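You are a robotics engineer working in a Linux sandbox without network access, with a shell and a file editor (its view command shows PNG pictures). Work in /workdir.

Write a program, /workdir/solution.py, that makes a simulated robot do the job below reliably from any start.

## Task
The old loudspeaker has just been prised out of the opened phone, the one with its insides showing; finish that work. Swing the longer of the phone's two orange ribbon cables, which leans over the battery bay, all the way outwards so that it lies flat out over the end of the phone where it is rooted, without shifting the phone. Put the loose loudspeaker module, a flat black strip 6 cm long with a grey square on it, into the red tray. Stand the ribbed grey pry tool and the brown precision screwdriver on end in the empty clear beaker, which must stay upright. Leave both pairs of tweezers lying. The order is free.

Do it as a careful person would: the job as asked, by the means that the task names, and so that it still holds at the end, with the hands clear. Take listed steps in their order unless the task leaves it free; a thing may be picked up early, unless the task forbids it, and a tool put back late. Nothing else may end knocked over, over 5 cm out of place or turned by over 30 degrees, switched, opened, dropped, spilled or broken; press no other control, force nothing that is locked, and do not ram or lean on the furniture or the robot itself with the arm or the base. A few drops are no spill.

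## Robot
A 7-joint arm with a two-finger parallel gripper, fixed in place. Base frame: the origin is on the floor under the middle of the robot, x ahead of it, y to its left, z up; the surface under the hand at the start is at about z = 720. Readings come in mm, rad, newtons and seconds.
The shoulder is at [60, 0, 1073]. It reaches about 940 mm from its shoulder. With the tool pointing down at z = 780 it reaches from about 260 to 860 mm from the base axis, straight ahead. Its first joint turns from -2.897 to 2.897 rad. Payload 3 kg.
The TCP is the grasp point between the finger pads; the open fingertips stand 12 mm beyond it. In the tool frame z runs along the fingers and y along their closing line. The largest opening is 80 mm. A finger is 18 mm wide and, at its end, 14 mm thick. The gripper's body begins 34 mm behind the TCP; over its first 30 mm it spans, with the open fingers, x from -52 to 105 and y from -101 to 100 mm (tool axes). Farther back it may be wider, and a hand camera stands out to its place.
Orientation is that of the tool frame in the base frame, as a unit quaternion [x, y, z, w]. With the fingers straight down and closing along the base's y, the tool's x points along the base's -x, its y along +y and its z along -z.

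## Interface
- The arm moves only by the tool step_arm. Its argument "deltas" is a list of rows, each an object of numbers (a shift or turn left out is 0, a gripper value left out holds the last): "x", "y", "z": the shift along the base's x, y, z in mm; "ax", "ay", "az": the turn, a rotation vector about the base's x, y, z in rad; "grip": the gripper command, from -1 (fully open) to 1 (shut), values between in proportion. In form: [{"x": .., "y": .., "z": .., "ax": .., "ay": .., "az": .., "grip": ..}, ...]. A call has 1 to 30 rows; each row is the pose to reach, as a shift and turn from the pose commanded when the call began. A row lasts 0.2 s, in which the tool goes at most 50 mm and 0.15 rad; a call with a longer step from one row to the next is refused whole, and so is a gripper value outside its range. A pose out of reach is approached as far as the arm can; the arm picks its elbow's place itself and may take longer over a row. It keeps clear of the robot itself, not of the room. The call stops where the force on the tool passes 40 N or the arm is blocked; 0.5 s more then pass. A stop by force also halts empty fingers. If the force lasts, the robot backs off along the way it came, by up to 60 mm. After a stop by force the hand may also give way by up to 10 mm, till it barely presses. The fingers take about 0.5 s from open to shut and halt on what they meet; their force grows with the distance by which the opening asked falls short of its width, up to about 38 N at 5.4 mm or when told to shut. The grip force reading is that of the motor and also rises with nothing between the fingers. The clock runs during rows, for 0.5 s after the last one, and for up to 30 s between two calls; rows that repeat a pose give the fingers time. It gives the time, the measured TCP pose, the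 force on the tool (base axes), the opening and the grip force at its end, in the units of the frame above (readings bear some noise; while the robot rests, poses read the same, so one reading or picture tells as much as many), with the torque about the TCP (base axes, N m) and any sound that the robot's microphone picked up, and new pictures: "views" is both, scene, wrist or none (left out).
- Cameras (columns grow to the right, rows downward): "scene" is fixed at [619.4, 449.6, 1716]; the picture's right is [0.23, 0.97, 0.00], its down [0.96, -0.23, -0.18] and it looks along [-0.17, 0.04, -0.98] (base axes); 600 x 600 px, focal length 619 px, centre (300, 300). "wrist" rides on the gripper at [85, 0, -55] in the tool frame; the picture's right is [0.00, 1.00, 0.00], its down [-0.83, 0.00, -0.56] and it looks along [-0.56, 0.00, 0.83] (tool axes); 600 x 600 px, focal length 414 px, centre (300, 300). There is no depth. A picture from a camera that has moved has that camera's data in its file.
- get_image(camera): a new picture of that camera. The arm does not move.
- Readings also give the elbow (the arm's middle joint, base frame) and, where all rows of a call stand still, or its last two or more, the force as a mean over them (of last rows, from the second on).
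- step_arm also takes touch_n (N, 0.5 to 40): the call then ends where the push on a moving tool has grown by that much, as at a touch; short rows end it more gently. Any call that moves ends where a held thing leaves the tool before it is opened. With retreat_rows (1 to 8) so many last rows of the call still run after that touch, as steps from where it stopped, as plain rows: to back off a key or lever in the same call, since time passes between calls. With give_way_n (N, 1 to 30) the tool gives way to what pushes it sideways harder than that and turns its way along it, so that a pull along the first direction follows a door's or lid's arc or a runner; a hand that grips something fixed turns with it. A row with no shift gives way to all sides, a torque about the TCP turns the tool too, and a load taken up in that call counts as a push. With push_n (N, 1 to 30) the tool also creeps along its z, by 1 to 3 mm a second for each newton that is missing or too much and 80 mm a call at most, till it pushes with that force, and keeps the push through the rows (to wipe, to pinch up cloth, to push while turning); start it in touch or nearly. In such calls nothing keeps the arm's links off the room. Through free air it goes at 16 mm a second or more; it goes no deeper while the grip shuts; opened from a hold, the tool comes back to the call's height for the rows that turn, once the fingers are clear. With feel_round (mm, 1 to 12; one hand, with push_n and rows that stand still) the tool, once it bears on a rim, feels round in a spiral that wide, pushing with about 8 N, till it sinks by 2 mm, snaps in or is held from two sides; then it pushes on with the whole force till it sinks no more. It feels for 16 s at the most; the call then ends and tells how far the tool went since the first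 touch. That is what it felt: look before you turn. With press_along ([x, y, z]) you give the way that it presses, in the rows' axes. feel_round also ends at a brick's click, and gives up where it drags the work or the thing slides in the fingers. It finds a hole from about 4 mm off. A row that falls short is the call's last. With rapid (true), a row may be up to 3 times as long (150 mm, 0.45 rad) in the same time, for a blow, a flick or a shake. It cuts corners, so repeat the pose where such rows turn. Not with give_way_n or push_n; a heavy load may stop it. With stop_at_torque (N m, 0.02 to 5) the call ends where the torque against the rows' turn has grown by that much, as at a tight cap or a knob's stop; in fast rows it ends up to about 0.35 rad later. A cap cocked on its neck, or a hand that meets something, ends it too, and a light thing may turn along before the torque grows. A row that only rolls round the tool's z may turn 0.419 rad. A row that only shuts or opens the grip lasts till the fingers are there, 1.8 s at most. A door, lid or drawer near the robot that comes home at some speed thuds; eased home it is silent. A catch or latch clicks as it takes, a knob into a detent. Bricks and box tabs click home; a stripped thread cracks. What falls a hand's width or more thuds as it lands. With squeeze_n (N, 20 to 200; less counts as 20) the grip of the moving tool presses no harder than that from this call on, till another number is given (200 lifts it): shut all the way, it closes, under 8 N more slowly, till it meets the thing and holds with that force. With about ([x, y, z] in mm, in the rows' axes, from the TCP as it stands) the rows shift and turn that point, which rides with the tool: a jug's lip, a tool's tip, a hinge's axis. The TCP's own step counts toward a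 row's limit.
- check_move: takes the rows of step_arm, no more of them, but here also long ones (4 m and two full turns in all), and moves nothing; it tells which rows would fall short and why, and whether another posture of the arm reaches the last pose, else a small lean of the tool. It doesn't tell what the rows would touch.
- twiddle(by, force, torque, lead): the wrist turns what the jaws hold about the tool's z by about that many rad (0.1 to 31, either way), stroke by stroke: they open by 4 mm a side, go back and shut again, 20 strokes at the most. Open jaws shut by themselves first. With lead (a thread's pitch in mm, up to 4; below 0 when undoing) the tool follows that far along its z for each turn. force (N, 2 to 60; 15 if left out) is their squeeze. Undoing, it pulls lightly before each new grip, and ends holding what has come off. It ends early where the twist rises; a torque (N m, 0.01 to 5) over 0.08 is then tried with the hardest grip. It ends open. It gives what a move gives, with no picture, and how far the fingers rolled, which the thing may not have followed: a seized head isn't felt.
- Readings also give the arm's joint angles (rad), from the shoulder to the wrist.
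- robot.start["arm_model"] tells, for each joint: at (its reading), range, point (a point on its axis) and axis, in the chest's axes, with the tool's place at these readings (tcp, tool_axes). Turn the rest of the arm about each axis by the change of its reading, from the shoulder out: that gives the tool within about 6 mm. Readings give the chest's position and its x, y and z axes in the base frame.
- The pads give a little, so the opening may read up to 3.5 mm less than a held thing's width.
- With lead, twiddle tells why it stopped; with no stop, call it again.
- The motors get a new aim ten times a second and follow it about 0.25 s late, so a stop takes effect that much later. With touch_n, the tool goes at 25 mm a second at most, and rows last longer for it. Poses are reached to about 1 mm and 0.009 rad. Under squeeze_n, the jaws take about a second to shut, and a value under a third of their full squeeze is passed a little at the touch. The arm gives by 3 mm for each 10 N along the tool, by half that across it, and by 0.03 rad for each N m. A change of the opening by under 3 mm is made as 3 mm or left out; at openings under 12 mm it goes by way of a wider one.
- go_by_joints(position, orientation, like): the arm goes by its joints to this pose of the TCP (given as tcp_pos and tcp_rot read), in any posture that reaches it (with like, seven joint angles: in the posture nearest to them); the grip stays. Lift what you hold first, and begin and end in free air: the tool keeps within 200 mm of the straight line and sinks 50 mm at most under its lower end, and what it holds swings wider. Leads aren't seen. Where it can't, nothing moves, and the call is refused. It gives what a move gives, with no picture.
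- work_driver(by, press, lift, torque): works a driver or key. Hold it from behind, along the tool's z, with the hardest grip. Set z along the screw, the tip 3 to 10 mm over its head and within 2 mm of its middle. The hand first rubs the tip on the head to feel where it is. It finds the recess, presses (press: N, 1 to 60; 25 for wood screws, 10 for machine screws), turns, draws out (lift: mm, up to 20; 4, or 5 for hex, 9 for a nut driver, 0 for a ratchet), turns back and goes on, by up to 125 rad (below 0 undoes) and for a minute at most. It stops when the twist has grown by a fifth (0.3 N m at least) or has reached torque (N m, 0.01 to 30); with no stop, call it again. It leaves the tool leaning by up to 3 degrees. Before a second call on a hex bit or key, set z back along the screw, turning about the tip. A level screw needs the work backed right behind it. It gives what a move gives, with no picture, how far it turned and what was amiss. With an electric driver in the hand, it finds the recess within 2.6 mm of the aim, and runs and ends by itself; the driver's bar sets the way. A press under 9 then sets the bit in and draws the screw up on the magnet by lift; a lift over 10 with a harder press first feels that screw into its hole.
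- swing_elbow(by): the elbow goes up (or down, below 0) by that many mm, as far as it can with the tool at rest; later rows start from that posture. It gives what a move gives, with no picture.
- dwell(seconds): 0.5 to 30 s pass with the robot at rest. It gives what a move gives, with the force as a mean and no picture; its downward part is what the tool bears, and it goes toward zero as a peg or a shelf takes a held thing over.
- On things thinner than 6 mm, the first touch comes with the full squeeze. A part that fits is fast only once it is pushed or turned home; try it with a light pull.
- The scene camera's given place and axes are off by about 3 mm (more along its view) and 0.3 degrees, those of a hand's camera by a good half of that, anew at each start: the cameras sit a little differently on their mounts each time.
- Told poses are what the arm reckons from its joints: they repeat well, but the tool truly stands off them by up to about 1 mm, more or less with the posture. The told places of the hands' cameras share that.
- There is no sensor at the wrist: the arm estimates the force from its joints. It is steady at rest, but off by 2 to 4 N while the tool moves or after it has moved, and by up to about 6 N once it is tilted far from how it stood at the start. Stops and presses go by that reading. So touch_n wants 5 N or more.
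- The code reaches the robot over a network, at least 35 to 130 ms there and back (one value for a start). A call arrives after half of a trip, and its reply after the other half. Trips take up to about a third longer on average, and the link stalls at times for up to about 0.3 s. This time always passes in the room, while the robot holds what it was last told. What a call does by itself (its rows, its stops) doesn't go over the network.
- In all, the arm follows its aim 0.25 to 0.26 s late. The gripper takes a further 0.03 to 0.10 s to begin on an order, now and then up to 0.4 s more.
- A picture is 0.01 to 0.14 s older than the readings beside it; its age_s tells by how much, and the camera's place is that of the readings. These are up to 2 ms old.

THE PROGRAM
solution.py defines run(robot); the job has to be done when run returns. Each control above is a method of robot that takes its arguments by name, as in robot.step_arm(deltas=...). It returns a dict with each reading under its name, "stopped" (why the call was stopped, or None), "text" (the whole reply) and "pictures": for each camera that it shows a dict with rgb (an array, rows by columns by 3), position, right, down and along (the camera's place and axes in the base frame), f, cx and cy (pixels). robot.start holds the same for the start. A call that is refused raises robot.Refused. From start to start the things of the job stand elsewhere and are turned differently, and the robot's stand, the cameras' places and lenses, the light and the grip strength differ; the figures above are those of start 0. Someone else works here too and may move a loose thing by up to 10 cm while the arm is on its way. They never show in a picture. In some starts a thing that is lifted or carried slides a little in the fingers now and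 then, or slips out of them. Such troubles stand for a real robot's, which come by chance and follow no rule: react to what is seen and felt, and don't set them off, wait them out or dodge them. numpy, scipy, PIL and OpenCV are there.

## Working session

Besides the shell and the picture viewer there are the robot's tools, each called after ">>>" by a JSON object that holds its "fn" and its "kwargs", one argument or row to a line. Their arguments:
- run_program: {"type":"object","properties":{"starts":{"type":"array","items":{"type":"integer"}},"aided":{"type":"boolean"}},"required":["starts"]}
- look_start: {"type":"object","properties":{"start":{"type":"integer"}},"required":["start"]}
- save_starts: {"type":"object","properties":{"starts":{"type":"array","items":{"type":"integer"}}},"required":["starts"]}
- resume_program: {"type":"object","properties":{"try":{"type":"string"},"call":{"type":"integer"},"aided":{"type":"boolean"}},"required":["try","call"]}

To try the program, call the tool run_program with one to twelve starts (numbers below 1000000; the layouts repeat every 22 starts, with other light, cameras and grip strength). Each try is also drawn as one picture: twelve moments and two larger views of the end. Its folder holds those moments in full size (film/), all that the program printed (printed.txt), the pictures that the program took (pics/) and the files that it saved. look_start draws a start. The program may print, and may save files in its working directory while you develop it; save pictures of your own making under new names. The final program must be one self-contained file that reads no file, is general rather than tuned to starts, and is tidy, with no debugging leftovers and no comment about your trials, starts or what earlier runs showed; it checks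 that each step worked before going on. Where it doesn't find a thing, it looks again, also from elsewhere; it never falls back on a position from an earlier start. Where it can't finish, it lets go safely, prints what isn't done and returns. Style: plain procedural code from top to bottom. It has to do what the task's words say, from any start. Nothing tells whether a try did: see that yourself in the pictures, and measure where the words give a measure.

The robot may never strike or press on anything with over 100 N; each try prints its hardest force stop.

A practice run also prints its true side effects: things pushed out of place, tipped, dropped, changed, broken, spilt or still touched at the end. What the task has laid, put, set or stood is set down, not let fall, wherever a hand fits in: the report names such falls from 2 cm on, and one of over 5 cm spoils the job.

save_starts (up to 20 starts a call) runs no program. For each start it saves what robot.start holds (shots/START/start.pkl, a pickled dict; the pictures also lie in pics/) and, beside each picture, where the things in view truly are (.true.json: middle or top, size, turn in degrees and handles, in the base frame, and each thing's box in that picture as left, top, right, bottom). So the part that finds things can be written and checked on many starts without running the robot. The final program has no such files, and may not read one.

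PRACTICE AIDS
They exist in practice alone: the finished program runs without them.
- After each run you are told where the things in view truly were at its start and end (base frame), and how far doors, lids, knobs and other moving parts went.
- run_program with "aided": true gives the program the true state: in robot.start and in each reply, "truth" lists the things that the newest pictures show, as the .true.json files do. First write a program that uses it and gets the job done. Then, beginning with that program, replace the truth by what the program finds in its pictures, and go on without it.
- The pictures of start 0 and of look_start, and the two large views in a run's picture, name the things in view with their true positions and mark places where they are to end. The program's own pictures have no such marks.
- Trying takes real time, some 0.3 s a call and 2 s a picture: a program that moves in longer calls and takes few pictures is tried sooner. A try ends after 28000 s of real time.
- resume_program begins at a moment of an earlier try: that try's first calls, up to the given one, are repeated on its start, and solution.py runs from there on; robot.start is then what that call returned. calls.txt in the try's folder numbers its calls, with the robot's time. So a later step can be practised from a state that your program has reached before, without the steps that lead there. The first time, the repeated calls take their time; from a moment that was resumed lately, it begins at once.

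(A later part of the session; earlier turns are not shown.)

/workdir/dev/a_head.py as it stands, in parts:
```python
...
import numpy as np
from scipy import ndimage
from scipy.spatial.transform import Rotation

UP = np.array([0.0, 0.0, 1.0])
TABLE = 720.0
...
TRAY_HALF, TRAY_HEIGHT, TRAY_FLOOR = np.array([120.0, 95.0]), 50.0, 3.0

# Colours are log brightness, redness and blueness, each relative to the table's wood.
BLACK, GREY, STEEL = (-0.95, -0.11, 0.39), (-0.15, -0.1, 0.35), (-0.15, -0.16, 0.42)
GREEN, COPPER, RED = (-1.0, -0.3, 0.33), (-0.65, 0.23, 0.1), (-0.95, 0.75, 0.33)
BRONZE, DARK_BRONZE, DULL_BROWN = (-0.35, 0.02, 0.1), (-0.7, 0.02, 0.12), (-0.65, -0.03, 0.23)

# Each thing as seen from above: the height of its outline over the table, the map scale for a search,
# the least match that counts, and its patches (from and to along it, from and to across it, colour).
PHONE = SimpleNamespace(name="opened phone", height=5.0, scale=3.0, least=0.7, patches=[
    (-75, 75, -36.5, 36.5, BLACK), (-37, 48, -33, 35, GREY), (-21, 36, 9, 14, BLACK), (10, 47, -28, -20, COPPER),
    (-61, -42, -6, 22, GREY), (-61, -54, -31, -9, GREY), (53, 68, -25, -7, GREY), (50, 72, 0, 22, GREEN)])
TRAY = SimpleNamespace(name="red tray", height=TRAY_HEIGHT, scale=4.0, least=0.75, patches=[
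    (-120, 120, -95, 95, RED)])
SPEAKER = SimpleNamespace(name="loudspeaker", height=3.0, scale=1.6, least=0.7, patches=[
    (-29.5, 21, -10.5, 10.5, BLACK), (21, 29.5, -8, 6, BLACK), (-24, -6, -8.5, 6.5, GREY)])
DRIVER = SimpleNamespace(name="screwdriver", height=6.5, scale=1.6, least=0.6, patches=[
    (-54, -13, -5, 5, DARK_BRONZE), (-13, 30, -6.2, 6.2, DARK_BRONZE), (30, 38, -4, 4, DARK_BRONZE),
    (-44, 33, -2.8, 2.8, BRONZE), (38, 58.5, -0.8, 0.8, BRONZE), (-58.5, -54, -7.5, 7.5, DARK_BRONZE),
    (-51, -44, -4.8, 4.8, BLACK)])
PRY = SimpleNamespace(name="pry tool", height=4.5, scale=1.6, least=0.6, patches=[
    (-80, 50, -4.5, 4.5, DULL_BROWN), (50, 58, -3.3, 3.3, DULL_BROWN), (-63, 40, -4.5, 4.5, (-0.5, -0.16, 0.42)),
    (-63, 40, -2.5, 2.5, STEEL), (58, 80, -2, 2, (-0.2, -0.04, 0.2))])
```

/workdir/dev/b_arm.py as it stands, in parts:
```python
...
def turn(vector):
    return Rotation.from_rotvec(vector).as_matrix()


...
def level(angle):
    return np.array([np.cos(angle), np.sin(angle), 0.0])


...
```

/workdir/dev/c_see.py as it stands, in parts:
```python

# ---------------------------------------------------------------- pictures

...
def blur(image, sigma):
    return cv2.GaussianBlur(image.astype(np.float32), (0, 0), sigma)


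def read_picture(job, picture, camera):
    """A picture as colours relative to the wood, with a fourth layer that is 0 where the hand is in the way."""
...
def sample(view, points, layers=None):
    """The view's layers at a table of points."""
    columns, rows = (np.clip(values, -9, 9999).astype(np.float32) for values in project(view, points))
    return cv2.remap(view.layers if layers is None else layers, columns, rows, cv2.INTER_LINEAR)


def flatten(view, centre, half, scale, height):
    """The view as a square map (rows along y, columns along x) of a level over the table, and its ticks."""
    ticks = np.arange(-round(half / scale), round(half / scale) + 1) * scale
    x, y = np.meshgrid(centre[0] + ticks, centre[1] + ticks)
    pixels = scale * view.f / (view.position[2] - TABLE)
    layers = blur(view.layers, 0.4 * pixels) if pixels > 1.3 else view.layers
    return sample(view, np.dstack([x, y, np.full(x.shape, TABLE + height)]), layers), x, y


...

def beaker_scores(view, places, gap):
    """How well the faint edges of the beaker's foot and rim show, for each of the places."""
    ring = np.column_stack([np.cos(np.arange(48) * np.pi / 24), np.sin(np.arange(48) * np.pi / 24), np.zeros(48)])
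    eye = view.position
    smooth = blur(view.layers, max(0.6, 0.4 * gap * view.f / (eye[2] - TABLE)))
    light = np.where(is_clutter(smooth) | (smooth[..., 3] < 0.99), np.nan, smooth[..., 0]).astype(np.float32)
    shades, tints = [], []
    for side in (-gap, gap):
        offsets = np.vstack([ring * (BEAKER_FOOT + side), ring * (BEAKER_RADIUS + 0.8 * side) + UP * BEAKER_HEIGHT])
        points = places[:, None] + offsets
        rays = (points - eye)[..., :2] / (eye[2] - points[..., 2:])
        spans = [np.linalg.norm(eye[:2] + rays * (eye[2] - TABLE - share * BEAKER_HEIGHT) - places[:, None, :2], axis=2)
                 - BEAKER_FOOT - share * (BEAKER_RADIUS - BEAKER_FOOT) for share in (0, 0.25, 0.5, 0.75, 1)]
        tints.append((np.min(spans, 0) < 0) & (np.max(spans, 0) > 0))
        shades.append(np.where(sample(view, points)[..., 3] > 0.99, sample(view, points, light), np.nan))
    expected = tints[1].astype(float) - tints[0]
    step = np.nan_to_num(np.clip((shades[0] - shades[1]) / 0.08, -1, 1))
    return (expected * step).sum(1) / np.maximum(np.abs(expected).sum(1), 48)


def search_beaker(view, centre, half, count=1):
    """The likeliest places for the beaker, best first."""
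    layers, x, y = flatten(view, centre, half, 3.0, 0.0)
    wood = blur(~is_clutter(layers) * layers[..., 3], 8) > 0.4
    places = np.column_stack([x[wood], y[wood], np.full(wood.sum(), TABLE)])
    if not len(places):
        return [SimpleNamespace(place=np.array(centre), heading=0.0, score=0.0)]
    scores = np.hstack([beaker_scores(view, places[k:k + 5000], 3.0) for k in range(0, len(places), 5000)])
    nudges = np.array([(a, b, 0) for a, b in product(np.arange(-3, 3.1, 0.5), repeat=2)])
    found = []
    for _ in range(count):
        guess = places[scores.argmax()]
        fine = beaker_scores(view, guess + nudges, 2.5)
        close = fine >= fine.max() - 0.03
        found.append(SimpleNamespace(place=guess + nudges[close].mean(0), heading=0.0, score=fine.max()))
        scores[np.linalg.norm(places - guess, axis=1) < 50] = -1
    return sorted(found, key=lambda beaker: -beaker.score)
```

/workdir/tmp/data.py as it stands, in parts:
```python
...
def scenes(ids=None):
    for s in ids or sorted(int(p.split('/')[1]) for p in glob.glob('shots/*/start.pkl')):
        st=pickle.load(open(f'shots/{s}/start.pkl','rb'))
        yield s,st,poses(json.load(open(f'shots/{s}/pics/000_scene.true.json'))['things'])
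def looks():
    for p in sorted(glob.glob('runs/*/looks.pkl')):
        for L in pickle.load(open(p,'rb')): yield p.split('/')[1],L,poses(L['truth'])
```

View /workdir/tmp/a.png

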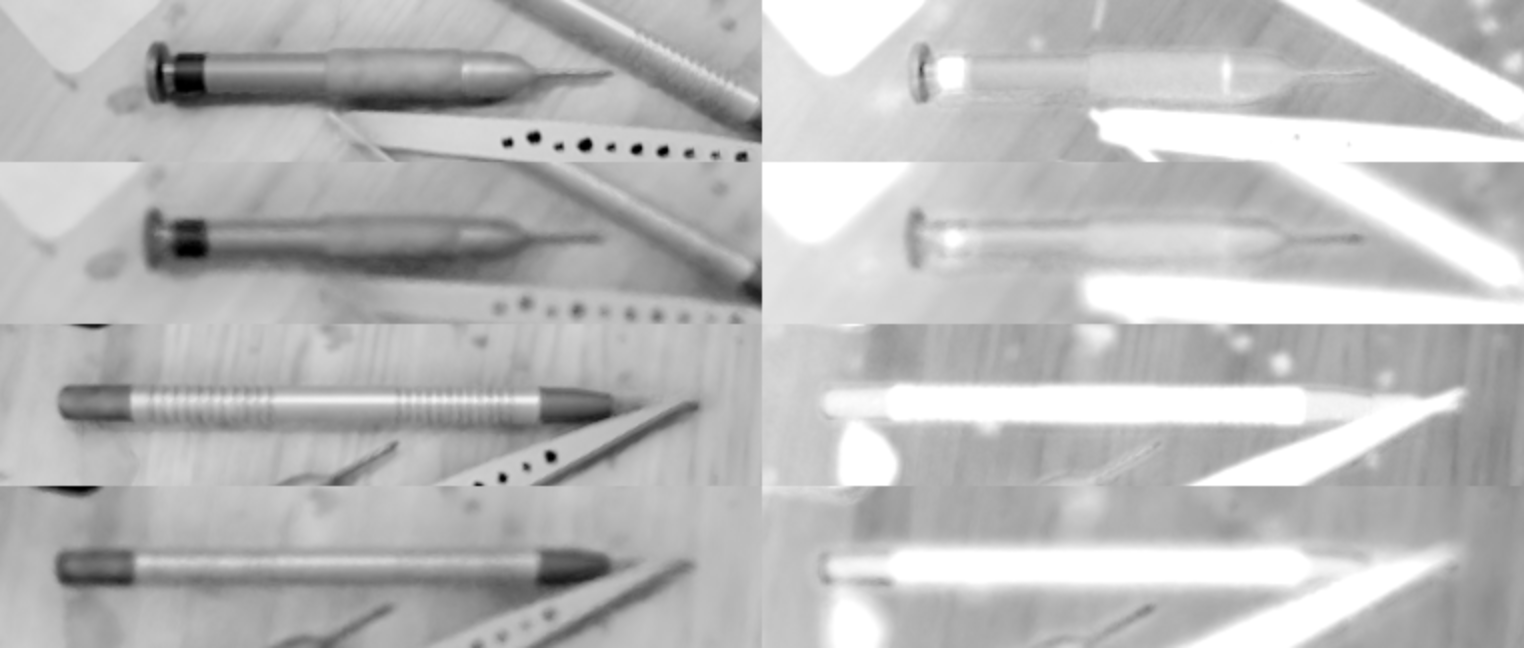

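```bash
cd /workdir; python3 - <<'E'
import re
h=open('dev/a_head.py').read()
h=h.replace("from scipy import ndimage\n","from scipy import fft, ndimage, optimize\n")
i=h.index("# Colours are log")
h=h[:i]+'''# Colours are log brightness, redness and blueness, each relative to the table's wood.
BLACK, GREY, STEEL = (-0.95, -0.11, 0.39), (-0.15, -0.1, 0.35), (-0.12, -0.16, 0.42)
GREEN, COPPER, RED = (-1.0, -0.3, 0.33), (-0.65, 0.23, 0.1), (-0.95, 0.75, 0.33)
BRONZE, BRASS, DULL_BROWN = (-0.42, 0.01, 0.11), (-0.75, 0.04, -0.03), (-0.62, -0.03, 0.22)

# Each thing as seen from above: the height of its outline over the table, the map scale for a search,
# the least match that counts, and its patches (from and to along it, from and to across it, colour).
PHONE = SimpleNamespace(name="opened phone", height=5.0, scale=3.0, least=0.7, patches=[
    (-75, 75, -36.5, 36.5, BLACK), (-37, 48, -33, 35, GREY), (-21, 36, 9, 14, BLACK), (10, 47, -28, -20, COPPER),
    (-61, -42, -6, 22, GREY), (-61, -54, -31, -9, GREY), (53, 68, -25, -7, GREY), (50, 72, 0, 22, GREEN)])
TRAY = SimpleNamespace(name="red tray", height=TRAY_HEIGHT, scale=4.0, least=0.75, patches=[
    (-120, 120, -95, 95, RED)])
SPEAKER = SimpleNamespace(name="loudspeaker", height=3.0, scale=2.0, least=0.7, patches=[
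    (-29.5, 0, -10.5, 10.5, BLACK), (0, 21, -10.5, 10.5, BLACK), (21, 29.5, -8, 6, BLACK), (-24, -6, -8.5, 6.5, GREY)])
DRIVER = SimpleNamespace(name="screwdriver", height=6.5, scale=2.0, least=0.6, patches=[
    (-54, -13, -5, 5, BRONZE), (-13, 10, -6.2, 6.2, BRONZE), (10, 30, -6.2, 6.2, BRONZE), (30, 38, -4, 4, BRONZE),
    (38, 58.5, -0.9, 0.9, BRONZE), (-58.5, -52, -7.5, 7.5, BRASS), (-51, -44, -5, 5, (-1.1, -0.09, 0.33))])
PRY = SimpleNamespace(name="pry tool", height=4.5, scale=2.0, least=0.6, patches=[
    (-80, -63, -4.5, 4.5, DULL_BROWN), (-63, -28, -4.5, 4.5, STEEL), (-28, 6, -4.5, 4.5, STEEL),
    (6, 40, -4.5, 4.5, STEEL), (40, 58, -3.8, 3.8, DULL_BROWN), (58, 78, -2, 2, (-0.25, -0.05, 0.27))])
'''
open('dev/a_head.py','w').write(h)
c=open('dev/c_see.py').read()
i=c.index("def flatten("); j=c.index("def beaker_scores")
c=c[:i]+'''def grid(centre, half, scale):
    """A square table of points on the table, its rows along y and its columns along x."""
    ticks = np.arange(-round(half / scale), round(half / scale) + 1) * scale
    x, y = np.meshgrid(centre[0] + ticks, centre[1] + ticks)
    return np.dstack([x, y, np.full(x.shape, TABLE)])


def is_red(layers):
    return (layers[..., 1] > 0.3) & (layers[..., 2] > 0.1)


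def is_clutter(layers):
    """Where something other than wood shows; glare and light shadows count as wood."""
    light, red, blue = layers[..., 0], layers[..., 1], layers[..., 2]
    return (light < -0.55) | (np.abs(red) > 0.2) | (blue < -0.35) | (blue > 0.22 + np.clip(light, 0, 0.12))


def outline(shape):
    """From and to along the shape, from and to across it."""
    bounds = np.array([patch[:4] for patch in shape.patches], float)
    return bounds[:, 0].min(), bounds[:, 1].max(), bounds[:, 2].min(), bounds[:, 3].max()


def stencil(view, shape, u, v, scale):
    """At a table of the shape's own coordinates: how it looks on wood, the weight and the number of the part."""
    margin = 1.5 * shape.scale + 2.5
    paint, weight = np.zeros(u.shape + (3,)), np.zeros(u.shape)
    start, end = outline(shape)[:2]
    parts = np.select([u < start, u > end], [0, 1], 2 + (u > 0) + 2 * (v > 0))
    for number, (u0, u1, v0, v1, colour) in enumerate(shape.patches):
        along, across = np.minimum(u - u0, u1 - u), np.minimum(v - v0, v1 - v)
        cover = np.clip(along / scale + 0.5, 0, 1) * np.clip(across / scale + 0.5, 0, 1)
        paint += cover[..., None] * (colour - paint)
        weight = np.maximum(weight, np.clip((np.minimum(along, across) + margin) / scale, 0, 1))
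        parts[cover >= 0.5] = 6 + number
    softness = 0.7 * (view.position[2] - TABLE) / view.f
    return blur(paint * EMPHASIS, max(0.3, softness / scale)), weight.astype(np.float32), parts


def colours_at(view, shape, points):
    """The colours that a shape is matched with at a table of points, and how well each is seen."""
    layers = sample(view, points + UP * shape.height)
    if shape is TRAY:
        foot = sample(view, points + UP * 0.4 * shape.height)
        colours = (is_red(layers) & (is_red(foot) | (foot[..., 3] < 0.5)))[..., None] * RED
    else:
        colours = np.clip(layers[..., :3], [-1.1, -0.35, -0.2], [0.15, 0.3, 0.5]) * ~is_red(layers)[..., None]
    return (colours * EMPHASIS).astype(np.float32), 0.3 + 0.7 * layers[..., 3]


def guesses(view, shape, centre, half, count):
    """The places and headings within a square of the table at which the shape's stencil matches best."""
    own = grid((0, 0), np.hypot(*outline(shape)[1::2]) + 12, shape.scale)
    paint, weight, _ = stencil(view, shape, own[..., 0], own[..., 1], shape.scale)
    rim = len(weight) // 2
    points = grid(centre, half + rim * shape.scale, shape.scale)
    colours, seen = colours_at(view, shape, points)
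    size = [fft.next_fast_len(len(points), True)] * 2
    spectra = fft.rfft2(np.stack([*np.moveaxis(colours, 2, 0), (colours ** 2).sum(2), seen]), size)
    points = points[rim:-rim, rim:-rim]
    best, best_heading = np.zeros(points.shape[:2]), np.zeros(points.shape[:2])
    for heading in np.arange(0, 2 * np.pi, np.pi / 32):
        spin = cv2.getRotationMatrix2D((rim, rim), -np.degrees(heading), 1)
        turned, mask = (cv2.warpAffine(image, spin, weight.shape) for image in (paint, weight))
        kernel = np.stack([*np.moveaxis(turned, 2, 0), np.ones_like(mask), (turned ** 2).sum(2)]) * mask
        terms = spectra * fft.rfft2(kernel, size).conj()
        shared, total = fft.irfft2([terms[:3].sum(0), terms[3:].sum(0)], size)[:, :len(best), :len(best)]
        best_heading[shared > best * total] = heading
        best = np.maximum(best, shared / total)
    found = []
    for _ in range(count):
        at = np.unravel_index(best.argmax(), best.shape)
        found.append(SimpleNamespace(place=points[at], heading=best_heading[at]))
        best[np.linalg.norm(points - points[at], axis=2) < 30] = 0
    return found


def refine(view, shape, guess):
    """The best match near a guess, with a score up to 1 that needs every part of the shape to look right."""
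    scale, (u0, u1, v0, v1) = shape.scale / 2.5, outline(shape)
    u, v = np.meshgrid(np.arange(u0 - 10, u1 + 10, scale), np.arange(v0 - 10, v1 + 10, scale))
    paint, weight, parts = stencil(view, shape, u, v, scale)
    own = np.dstack([u, v, 0 * u])

    def placed(change):
        return guess.place + [change[0], change[1], 0], guess.heading + change[2] / u1

    def compare(change):
        place, heading = placed(change)
        colours, seen = colours_at(view, shape, place + own @ turn(UP * heading).T)
        total = (weight * ((colours ** 2).sum(2) + seen * (paint ** 2).sum(2))).sum()
        return 2 * (weight * (colours * paint).sum(2)).sum() / total, colours - paint, seen > 0.9

    simplex = np.vstack([np.zeros(3), shape.scale * np.eye(3)])
    change = optimize.minimize(lambda values: -compare(values)[0], simplex[0], method="Nelder-Mead",
                               options=dict(initial_simplex=simplex, xatol=0.15, maxfev=150)).x
    likeness, errors, seen = compare(change)
    faults = []
    for number in range(parts.max() + 1):
        inside = (parts == number) & (weight > 0.5) & seen
        fault = min(1.0, (errors[inside].mean(0) ** 2).sum() / 0.3 ** 2) if inside.sum() > 8 else 0.3
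        faults.append(fault * (0.5 if number < 6 else 1.0))
    place, heading = placed(change)
    return SimpleNamespace(place=place, heading=heading, score=likeness * (1 - np.mean(faults)), likeness=likeness)


def search(view, shape, centre, half, count=1):
    """The likeliest places for a thing within a square of the table, best first."""
    if shape is BEAKER:
        return search_beaker(view, centre, half, count)
    found = []
    for guess in guesses(view, shape, centre, half, 1 if shape is TRAY else 2 + int(half / 80)):
        both_ways = [refine(view, shape, guess)]
        if shape is PRY:
            both_ways.append(refine(view, shape, SimpleNamespace(place=guess.place - 23 * level(guess.heading),
                                                                 heading=guess.heading + np.pi)))
        found.append(max(both_ways, key=lambda thing: thing.score))
    return sorted(found, key=lambda thing: -thing.score)[:count]


'''+c[j:]
c=c.replace('''    layers, x, y = flatten(view, centre, half, 3.0, 0.0)
    wood = blur(~is_clutter(layers) * layers[..., 3], 8) > 0.4
    places = np.column_stack([x[wood], y[wood], np.full(wood.sum(), TABLE)])
''','''    points = grid(centre, half, 3.5)
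    layers = sample(view, points)
    places = points[blur(~is_clutter(layers) * layers[..., 3], 7) > 0.4]
''')
open('dev/c_see.py','w').write(c)
h=open('dev/a_head.py').read()
h=h.replace("\n# Each thing as seen","EMPHASIS = np.array([1.0, 2.0, 2.0])\n\n# Each thing as seen")
h+='BEAKER = SimpleNamespace(name="beaker", least=0.5)\n'
open('dev/a_head.py','w').write(h)
E
cat dev/a_head.py dev/b_arm.py dev/c_see.py > solution.py
cat > tmp/evalsee.py <<'E'
import sys,time; sys.path.insert(0,'tmp'); sys.path.insert(0,'.')
from data import *
import solution as S
from types import SimpleNamespace as NS
SH=dict(phone=S.PHONE,speaker=S.SPEAKER,driver=S.DRIVER,pry=S.PRY,tray=S.TRAY,beaker=S.BEAKER)
def rep(k,F,P):
    e=np.linalg.norm(F[0].place[:2]-P[k][0][:2]); da=(np.degrees(F[0].heading-P[k][1])+180)%360-180
    if k=='tray': da=(da+90)%180-90
    if k=='beaker': da=0
    o=[f.score for f in F[1:] if np.linalg.norm(f.place-F[0].place)>40]+[0]
    return '%s%s %.2f/%.2f e%.1f a%.0f'%('!!' if e>14 or abs(da)>8 else '',k[:3],F[0].score,o[0],e,da)
if 'w' in sys.argv[1]:
  for n,L,P in looks():
    k=L['name'].strip('2'); job=NS(place=L['place'],frame=L['frame'],opening=L['opening'],load=np.zeros((0,3)))
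    v=S.read_picture(job,L['pic'],'wrist'); t=time.time()
    F=S.search(v,SH[k],P[k][0]+[20,10,0],130,3)
    print(rep(k,F,P),'%.1fs'%(time.time()-t),end='\n' if k=='tray' else ' | ')
if 's' in sys.argv[1]:
  for s,st,P in scenes(eval(sys.argv[2]) if len(sys.argv)>2 else None):
    v=S.read_picture(None,st['pictures']['scene'],'scene'); c=v.position+v.along*(S.TABLE-v.position[2])/v.along[2]
    o=[];t=time.time()
    for k in (sys.argv[3].split(',') if len(sys.argv)>3 else list(SH)):
        F=S.search(v,SH[k],c,480,3)
        o.append(rep(k,F,P))
    print(s,' | '.join(o),'%.0fs'%(time.time()-t),flush=True)
E
export OMP_NUM_THREADS=1 OPENBLAS_NUM_THREADS=1; (python3 tmp/evalsee.py ws "range(5)" > tmp/o1 2>&1 &  python3 tmp/evalsee.py s "range(5,12)" > tmp/o2 2>&1; wait); cat tmp/o1 tmp/o2
```

```text
pho 0.68/0.25 e0.5 a0 0.8s | spe 0.88/0.53 e0.8 a0 0.3s | dri 0.55/0.29 e1.8 a-1 0.5s | pry 0.80/0.00 e0.6 a0 1.1s | bea 0.94/0.26 e3.2 a0 0.8s | !!bea 0.32/0.30 e61.0 a0 0.8s | tra 0.97/0.00 e0.2 a0 0.7s
pho 0.72/0.22 e2.0 a0 0.7s | spe 0.88/0.41 e2.3 a0 0.5s | dri 0.55/0.29 e2.9 a-0 0.7s | pry 0.77/0.00 e2.4 a1 1.6s | bea 0.94/0.32 e0.6 a0 0.8s | bea 0.53/0.40 e4.1 a0 0.9s | tra 0.97/0.00 e1.0 a-0 0.6s
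pho 0.71/0.21 e1.0 a0 0.8s | spe 0.90/0.35 e2.0 a0 0.5s | dri 0.54/0.32 e4.3 a-0 0.6s | pry 0.74/0.00 e2.6 a0 1.2s | bea 0.97/0.24 e2.1 a0 0.8s | bea 0.97/0.29 e0.8 a0 0.7s | tra 0.97/0.00 e0.8 a0 0.7s
pho 0.65/0.25 e1.9 a0 0.7s | spe 0.82/0.31 e2.2 a0 0.3s | dri 0.52/0.21 e1.9 a-0 0.6s | pry 0.77/0.00 e2.1 a0 1.2s | bea 0.94/0.24 e2.2 a0 0.7s | bea 0.89/0.35 e1.3 a0 0.8s | tra 0.97/0.00 e2.0 a0 0.7s
0 pho 0.65/0.39 e3.4 a-0 | spe 0.83/0.53 e3.1 a0 | dri 0.49/0.39 e3.1 a0 | pry 0.56/0.00 e3.7 a0 | tra 0.93/0.00 e2.1 a-0 | bea 0.94/0.34 e3.9 a0 20s
1 pho 0.64/0.34 e9.9 a1 | spe 0.84/0.49 e9.2 a0 | !!dri 0.33/0.32 e41.6 a44 | pry 0.67/0.50 e9.8 a1 | tra 0.94/0.00 e10.0 a-0 | bea 0.93/0.34 e9.9 a0 22s
2 pho 0.65/0.38 e4.3 a1 | spe 0.83/0.54 e4.2 a1 | !!dri 0.49/0.41 e622.2 a-148 | pry 0.57/0.00 e6.0 a1 | tra 0.91/0.00 e1.3 a0 | bea 0.93/0.46 e4.4 a0 21s
3 pho 0.61/0.39 e8.4 a0 | spe 0.82/0.56 e7.7 a1 | !!dri 0.50/0.47 e404.0 a123 | pry 0.61/0.00 e7.2 a1 | tra 0.92/0.00 e7.2 a1 | bea 0.96/0.38 e6.4 a0 22s
4 pho 0.63/0.41 e3.6 a0 | spe 0.82/0.54 e3.8 a0 | dri 0.53/0.47 e5.8 a-0 | pry 0.77/0.00 e4.6 a0 | tra 0.94/0.00 e5.6 a0 | bea 0.96/0.39 e5.5 a0 21s
5 pho 0.62/0.39 e8.0 a0 | spe 0.74/0.52 e7.0 a-0 | dri 0.48/0.43 e6.5 a1 | pry 0.64/0.00 e7.2 a0 | tra 0.91/0.00 e5.6 a0 | bea 0.86/0.34 e5.3 a0 21s
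6 pho 0.50/0.37 e4.4 a0 | spe 0.83/0.51 e3.6 a1 | dri 0.52/0.34 e1.9 a-0 | pry 0.77/0.00 e1.6 a1 | tra 0.94/0.00 e3.8 a0 | bea 0.94/0.34 e0.9 a0 18s
7 pho 0.62/0.41 e2.4 a1 | spe 0.68/0.52 e1.4 a0 | !!dri 0.49/0.00 e684.7 a-140 | pry 0.55/0.00 e0.3 a0 | tra 0.90/0.00 e1.6 a0 | bea 0.89/0.35 e0.4 a0 23s
8 pho 0.52/0.39 e7.1 a1 | spe 0.61/0.50 e7.5 a0 | !!dri 0.45/0.44 e46.6 a-149 | !!pry 0.48/0.47 e909.9 a-173 | tra 0.90/0.00 e7.8 a0 | bea 0.96/0.31 e8.1 a0 21s
9 pho 0.74/0.28 e8.0 a0 | spe 0.66/0.56 e7.3 a0 | dri 0.47/0.44 e5.6 a1 | pry 0.61/0.00 e7.0 a0 | tra 0.88/0.00 e7.2 a-0 | bea 0.99/0.35 e6.6 a0 22s
10 pho 0.66/0.32 e5.1 a1 | spe 0.81/0.50 e3.5 a1 | dri 0.55/0.41 e3.1 a-0 | pry 0.72/0.00 e4.1 a1 | tra 0.93/0.00 e2.7 a0 | bea 0.89/0.44 e2.8 a0 21s
11 pho 0.45/0.39 e6.1 a0 | spe 0.82/0.51 e5.3 a0 | dri 0.54/0.41 e8.0 a-0 | pry 0.74/0.00 e6.8 a0 | tra 0.95/0.00 e5.9 a-0 | bea 0.98/0.36 e5.5 a0 19s
```

```bash
cd /workdir; cat > tmp/fp.py <<'E'
import sys,time; sys.path.insert(0,'tmp'); sys.path.insert(0,'.')
from data import *
import solution as S, cv2
from types import SimpleNamespace as NS
k=sys.argv[1]; SH=dict(phone=S.PHONE,speaker=S.SPEAKER,driver=S.DRIVER,pry=S.PRY)[k]
rows=[]
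for s,st,P in scenes(eval(sys.argv[2])):
    pic=st['pictures']['scene']
    v=S.read_picture(None,pic,'scene'); c=v.position+v.along*(S.TABLE-v.position[2])/v.along[2]
    F=S.search(v,SH,c,480,5); t=S.refine(v,SH,NS(place=P[k][0]*[1,1,0]+[0,0,720],heading=P[k][1]))
    r=[]
    for f in [t]+F:
        u,w=np.meshgrid(np.arange(-90,90,0.6),np.arange(-40,40,0.6))
        im=S.sample(v,f.place+[0,0,5]+u[...,None]*S.level(f.heading)+w[...,None]*S.level(f.heading+np.pi/2),pic['rgb'][:,:,::-1].copy())
        cv2.putText(im,'%d %.2f %.2f'%(s,f.score,f.likeness),(2,14),0,.5,(0,0,255),1); r.append(im)
    while len(r)<6: r.append(r[0]*0)
    rows.append(np.hstack(r))
cv2.imwrite('tmp/a.png',np.vstack(rows))
E
python3 tmp/fp.py driver "[1,2,3,4,5,7,8,9]"
```

```text
(no output)
```

View /workdir/tmp/a.png

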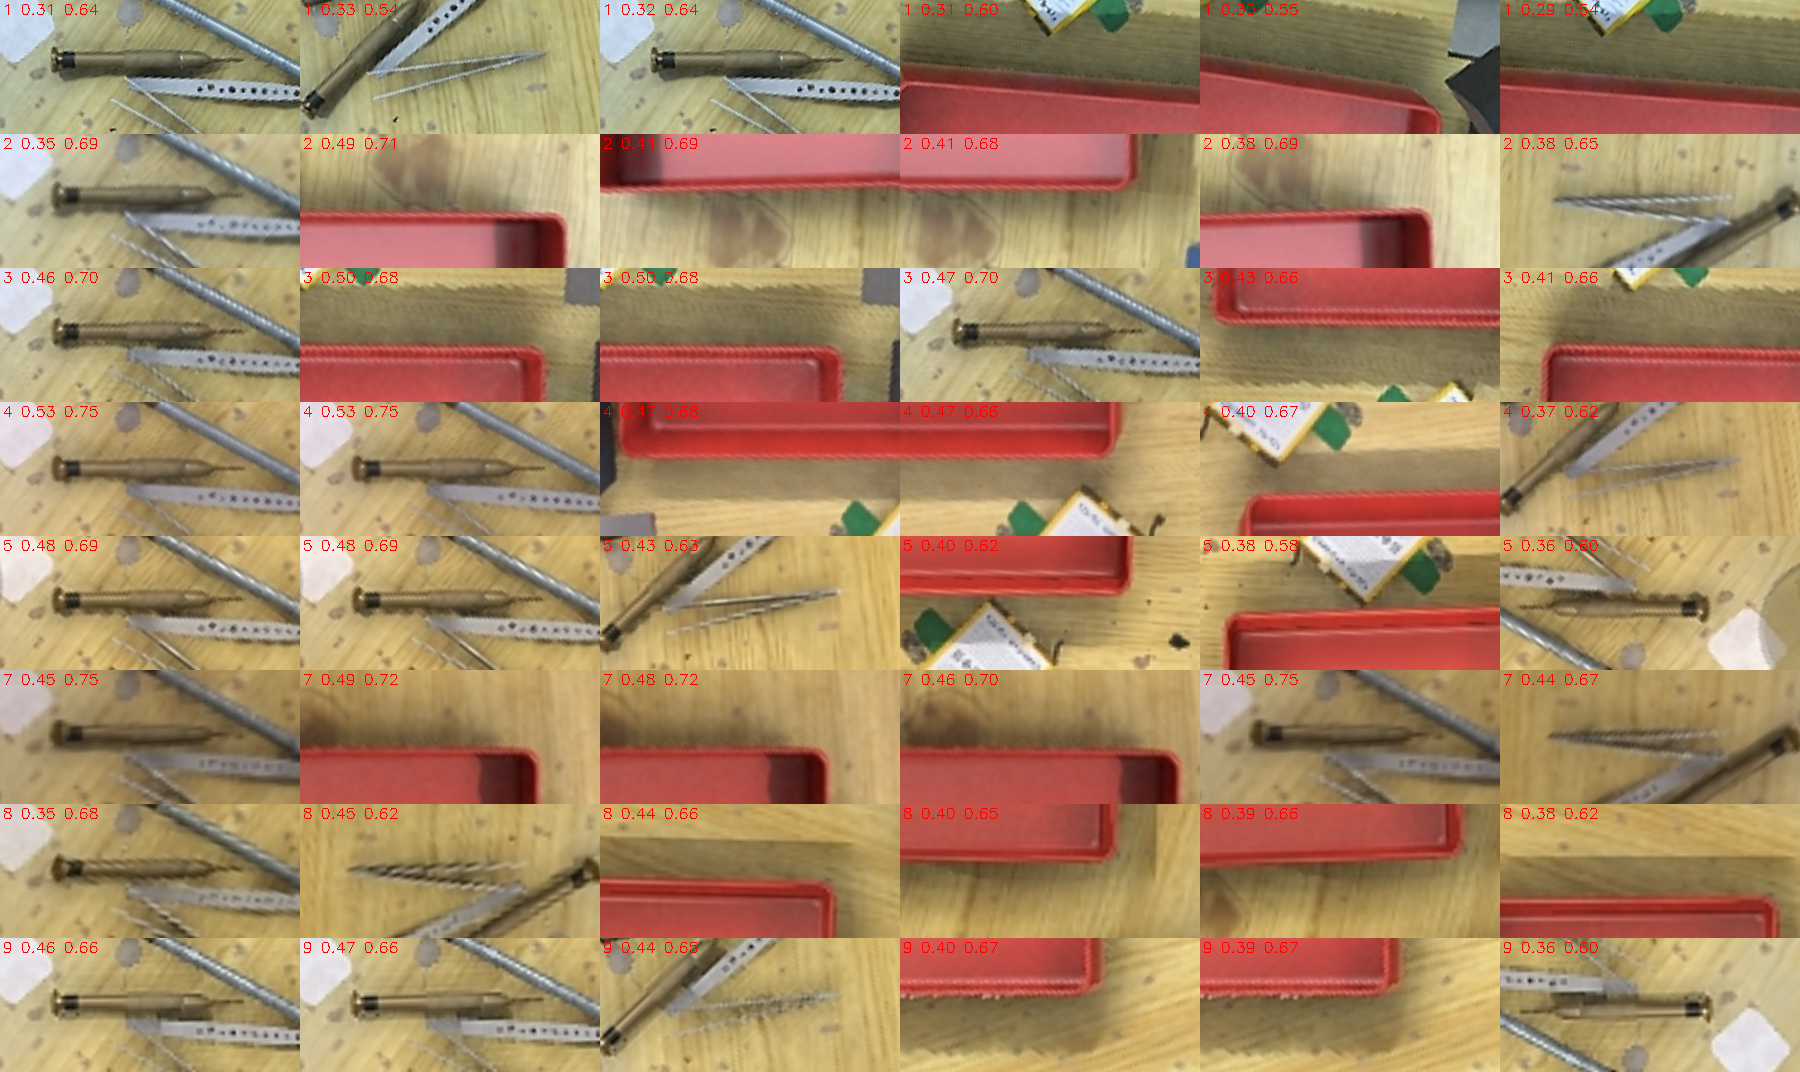

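```bash
cd /workdir; python3 - <<'E'
c=open('dev/c_see.py').read()
c=c.replace('''        colours = np.clip(layers[..., :3], [-1.1, -0.35, -0.2], [0.15, 0.3, 0.5]) * ~is_red(layers)[..., None]
''','''        colours = np.clip(layers[..., :3], [-1.3, -0.35, -0.2], [0.15, 0.3, 0.5])
        if shape is SPEAKER:
            colours *= ~is_red(layers)[..., None]
''')
i=c.index("    def compare(change):"); j=c.index("def search(view")
c=c[:i]+'''    def shown(change):
        place, heading = placed(change)
        return colours_at(view, shape, place + own @ turn(UP * heading).T)

    def likeness(change):
        colours, seen = shown(change)
        total = (weight * ((colours ** 2).sum(2) + seen * (paint ** 2).sum(2))).sum()
        return 2 * (weight * (colours * paint).sum(2)).sum() / total

    simplex = np.vstack([np.zeros(3), shape.scale * np.eye(3)])
    change = optimize.minimize(lambda values: -likeness(values), simplex[0], method="Nelder-Mead",
                               options=dict(initial_simplex=simplex, xatol=0.15, maxfev=150)).x
    colours, seen = shown(change)
    masks = [mask for mask in ((parts == k) & (weight > 0.5) & (seen > 0.9) for k in range(parts.max() + 1)) if mask.any()]
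    pattern = 0.0
    if len(masks) > 0.6 * parts.max():
        got, wanted = (np.array([image[mask].mean(0) for mask in masks]) for image in (colours, paint))
        got, wanted = got - got.mean(0), wanted - wanted.mean(0)
        pattern = max(0.0, 2 * (got * wanted).sum() / (got ** 2 + wanted ** 2).sum())
    place, heading = placed(change)
    return SimpleNamespace(place=place, heading=heading, score=likeness(change) * pattern ** 2, likeness=pattern)


'''+c[j:]
c=c.replace('''    found = []
    for _ in range(count):
        at = np.unravel''','''    best *= blur(~is_clutter(sample(view, points)) | is_red(sample(view, points)), 45 / shape.scale) > 0.3
    found = []
    for _ in range(count):
        at = np.unravel''')
open('dev/c_see.py','w').write(c)
E
cat dev/a_head.py dev/b_arm.py dev/c_see.py > solution.py
export OMP_NUM_THREADS=1 OPENBLAS_NUM_THREADS=1; (python3 tmp/evalsee.py ws "range(10)" phone,speaker,driver,pry > tmp/o1 2>&1 &  python3 tmp/evalsee.py s "range(10,22)" phone,speaker,driver,pry > tmp/o2 2>&1; wait); cat tmp/o1 tmp/o2
```

```text
pho 0.77/0.05 e0.5 a0 0.6s | spe 0.93/0.34 e0.8 a0 0.3s | dri 0.55/0.35 e1.8 a-1 0.3s | pry 0.81/0.00 e0.6 a0 0.7s | bea 0.94/0.26 e3.2 a0 0.6s | !!bea 0.32/0.30 e61.0 a0 0.6s | tra 0.99/0.00 e0.2 a0 0.7s
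pho 0.82/0.12 e2.0 a0 0.7s | spe 0.93/0.24 e2.3 a0 0.3s | dri 0.53/0.16 e2.8 a-0 0.7s | pry 0.77/0.00 e2.4 a1 1.2s | bea 0.94/0.32 e0.6 a0 0.7s | bea 0.53/0.40 e4.1 a0 0.7s | tra 0.99/0.00 e1.0 a-0 0.6s
pho 0.82/0.13 e1.1 a0 1.0s | spe 0.94/0.27 e2.0 a0 0.4s | dri 0.55/0.30 e4.2 a-1 0.7s | pry 0.75/0.00 e2.4 a0 1.5s | bea 0.97/0.24 e2.1 a0 0.8s | bea 0.97/0.29 e0.8 a0 0.8s | tra 0.99/0.00 e0.8 a0 0.8s
pho 0.79/0.09 e1.9 a0 0.8s | spe 0.90/0.25 e2.2 a0 0.5s | dri 0.52/0.29 e1.7 a-0 0.7s | pry 0.79/0.00 e2.1 a0 1.2s | bea 0.94/0.24 e2.2 a0 0.9s | bea 0.89/0.35 e1.3 a0 0.9s | tra 0.99/0.00 e2.0 a0 0.7s
0 pho 0.77/0.36 e3.4 a-0 | spe 0.88/0.38 e3.2 a-0 | dri 0.50/0.17 e3.0 a0 | pry 0.67/0.00 e3.8 a0 15s
1 pho 0.77/0.29 e10.1 a0 | spe 0.89/0.13 e9.3 a0 | dri 0.35/0.26 e5.9 a1 | pry 0.73/0.21 e9.6 a1 13s
2 pho 0.78/0.42 e4.2 a1 | spe 0.88/0.38 e4.2 a1 | dri 0.44/0.00 e8.8 a1 | pry 0.58/0.00 e6.0 a1 14s
3 pho 0.76/0.41 e8.4 a0 | spe 0.88/0.29 e7.7 a1 | dri 0.48/0.18 e5.0 a1 | pry 0.71/0.00 e7.2 a1 13s
4 pho 0.63/0.09 e3.7 a0 | spe 0.89/0.37 e3.8 a0 | dri 0.47/0.24 e5.8 a-0 | pry 0.83/0.00 e4.7 a0 14s
5 pho 0.74/0.38 e8.1 a0 | spe 0.84/0.35 e7.0 a0 | dri 0.43/0.33 e6.5 a1 | pry 0.68/0.00 e7.2 a1 14s
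6 pho 0.47/0.10 e4.3 a1 | spe 0.91/0.38 e3.6 a1 | dri 0.46/0.27 e1.8 a-0 | pry 0.81/0.00 e1.6 a1 15s
7 pho 0.67/0.44 e2.3 a1 | spe 0.79/0.33 e1.4 a0 | dri 0.49/0.18 e1.4 a-0 | pry 0.58/0.00 e0.3 a1 15s
8 pho 0.59/0.39 e7.1 a1 | spe 0.70/0.34 e7.6 a-0 | dri 0.30/0.22 e8.1 a0 | pry 0.56/0.00 e8.9 a1 16s
9 pho 0.78/0.36 e7.9 a0 | spe 0.77/0.38 e7.4 a0 | dri 0.38/0.28 e5.8 a0 | pry 0.70/0.00 e6.9 a0 16s
10 pho 0.52/0.34 e5.1 a1 | spe 0.88/0.37 e3.5 a1 | dri 0.46/0.29 e3.1 a-0 | pry 0.79/0.00 e4.1 a1 14s
11 pho 0.67/0.19 e6.1 a0 | spe 0.91/0.37 e5.3 a0 | dri 0.50/0.24 e8.2 a-0 | pry 0.79/0.00 e6.8 a0 17s
12 pho 0.63/0.18 e8.4 a0 | spe 0.89/0.36 e7.9 a0 | dri 0.46/0.23 e7.0 a0 | pry 0.78/0.00 e7.5 a0 16s
13 pho 0.79/0.41 e5.3 a0 | spe 0.92/0.44 e4.8 a0 | dri 0.51/0.16 e1.7 a-0 | pry 0.80/0.00 e4.7 a0 15s
14 pho 0.76/0.33 e4.9 a-0 | spe 0.88/0.35 e5.1 a-0 | dri 0.47/0.29 e6.9 a1 | pry 0.73/0.20 e5.4 a0 15s
15 pho 0.81/0.34 e2.4 a0 | spe 0.91/0.53 e1.9 a0 | dri 0.51/0.18 e2.7 a0 | pry 0.80/0.00 e2.1 a0 14s
16 pho 0.55/0.34 e1.6 a1 | spe 0.87/0.34 e0.8 a1 | dri 0.41/0.28 e2.4 a-0 | pry 0.79/0.00 e2.4 a1 14s
17 pho 0.78/0.36 e5.3 a0 | spe 0.84/0.35 e4.5 a1 | dri 0.39/0.15 e7.7 a0 | pry 0.71/0.00 e6.2 a1 15s
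18 pho 0.79/0.36 e1.4 a1 | spe 0.86/0.38 e0.3 a1 | dri 0.50/0.18 e3.1 a-0 | pry 0.67/0.00 e1.6 a1 16s
19 pho 0.60/0.34 e12.2 a0 | spe 0.81/0.34 e11.2 a0 | dri 0.31/0.29 e9.8 a-0 | pry 0.76/0.00 e9.6 a1 18s
20 pho 0.81/0.36 e4.3 a0 | spe 0.81/0.37 e4.5 a0 | dri 0.35/0.32 e6.3 a0 | pry 0.71/0.00 e5.3 a1 14s
21 pho 0.78/0.37 e4.2 a0 | spe 0.89/0.43 e4.0 a0 | dri 0.39/0.00 e6.8 a0 | pry 0.70/0.00 e4.0 a0 16s
```

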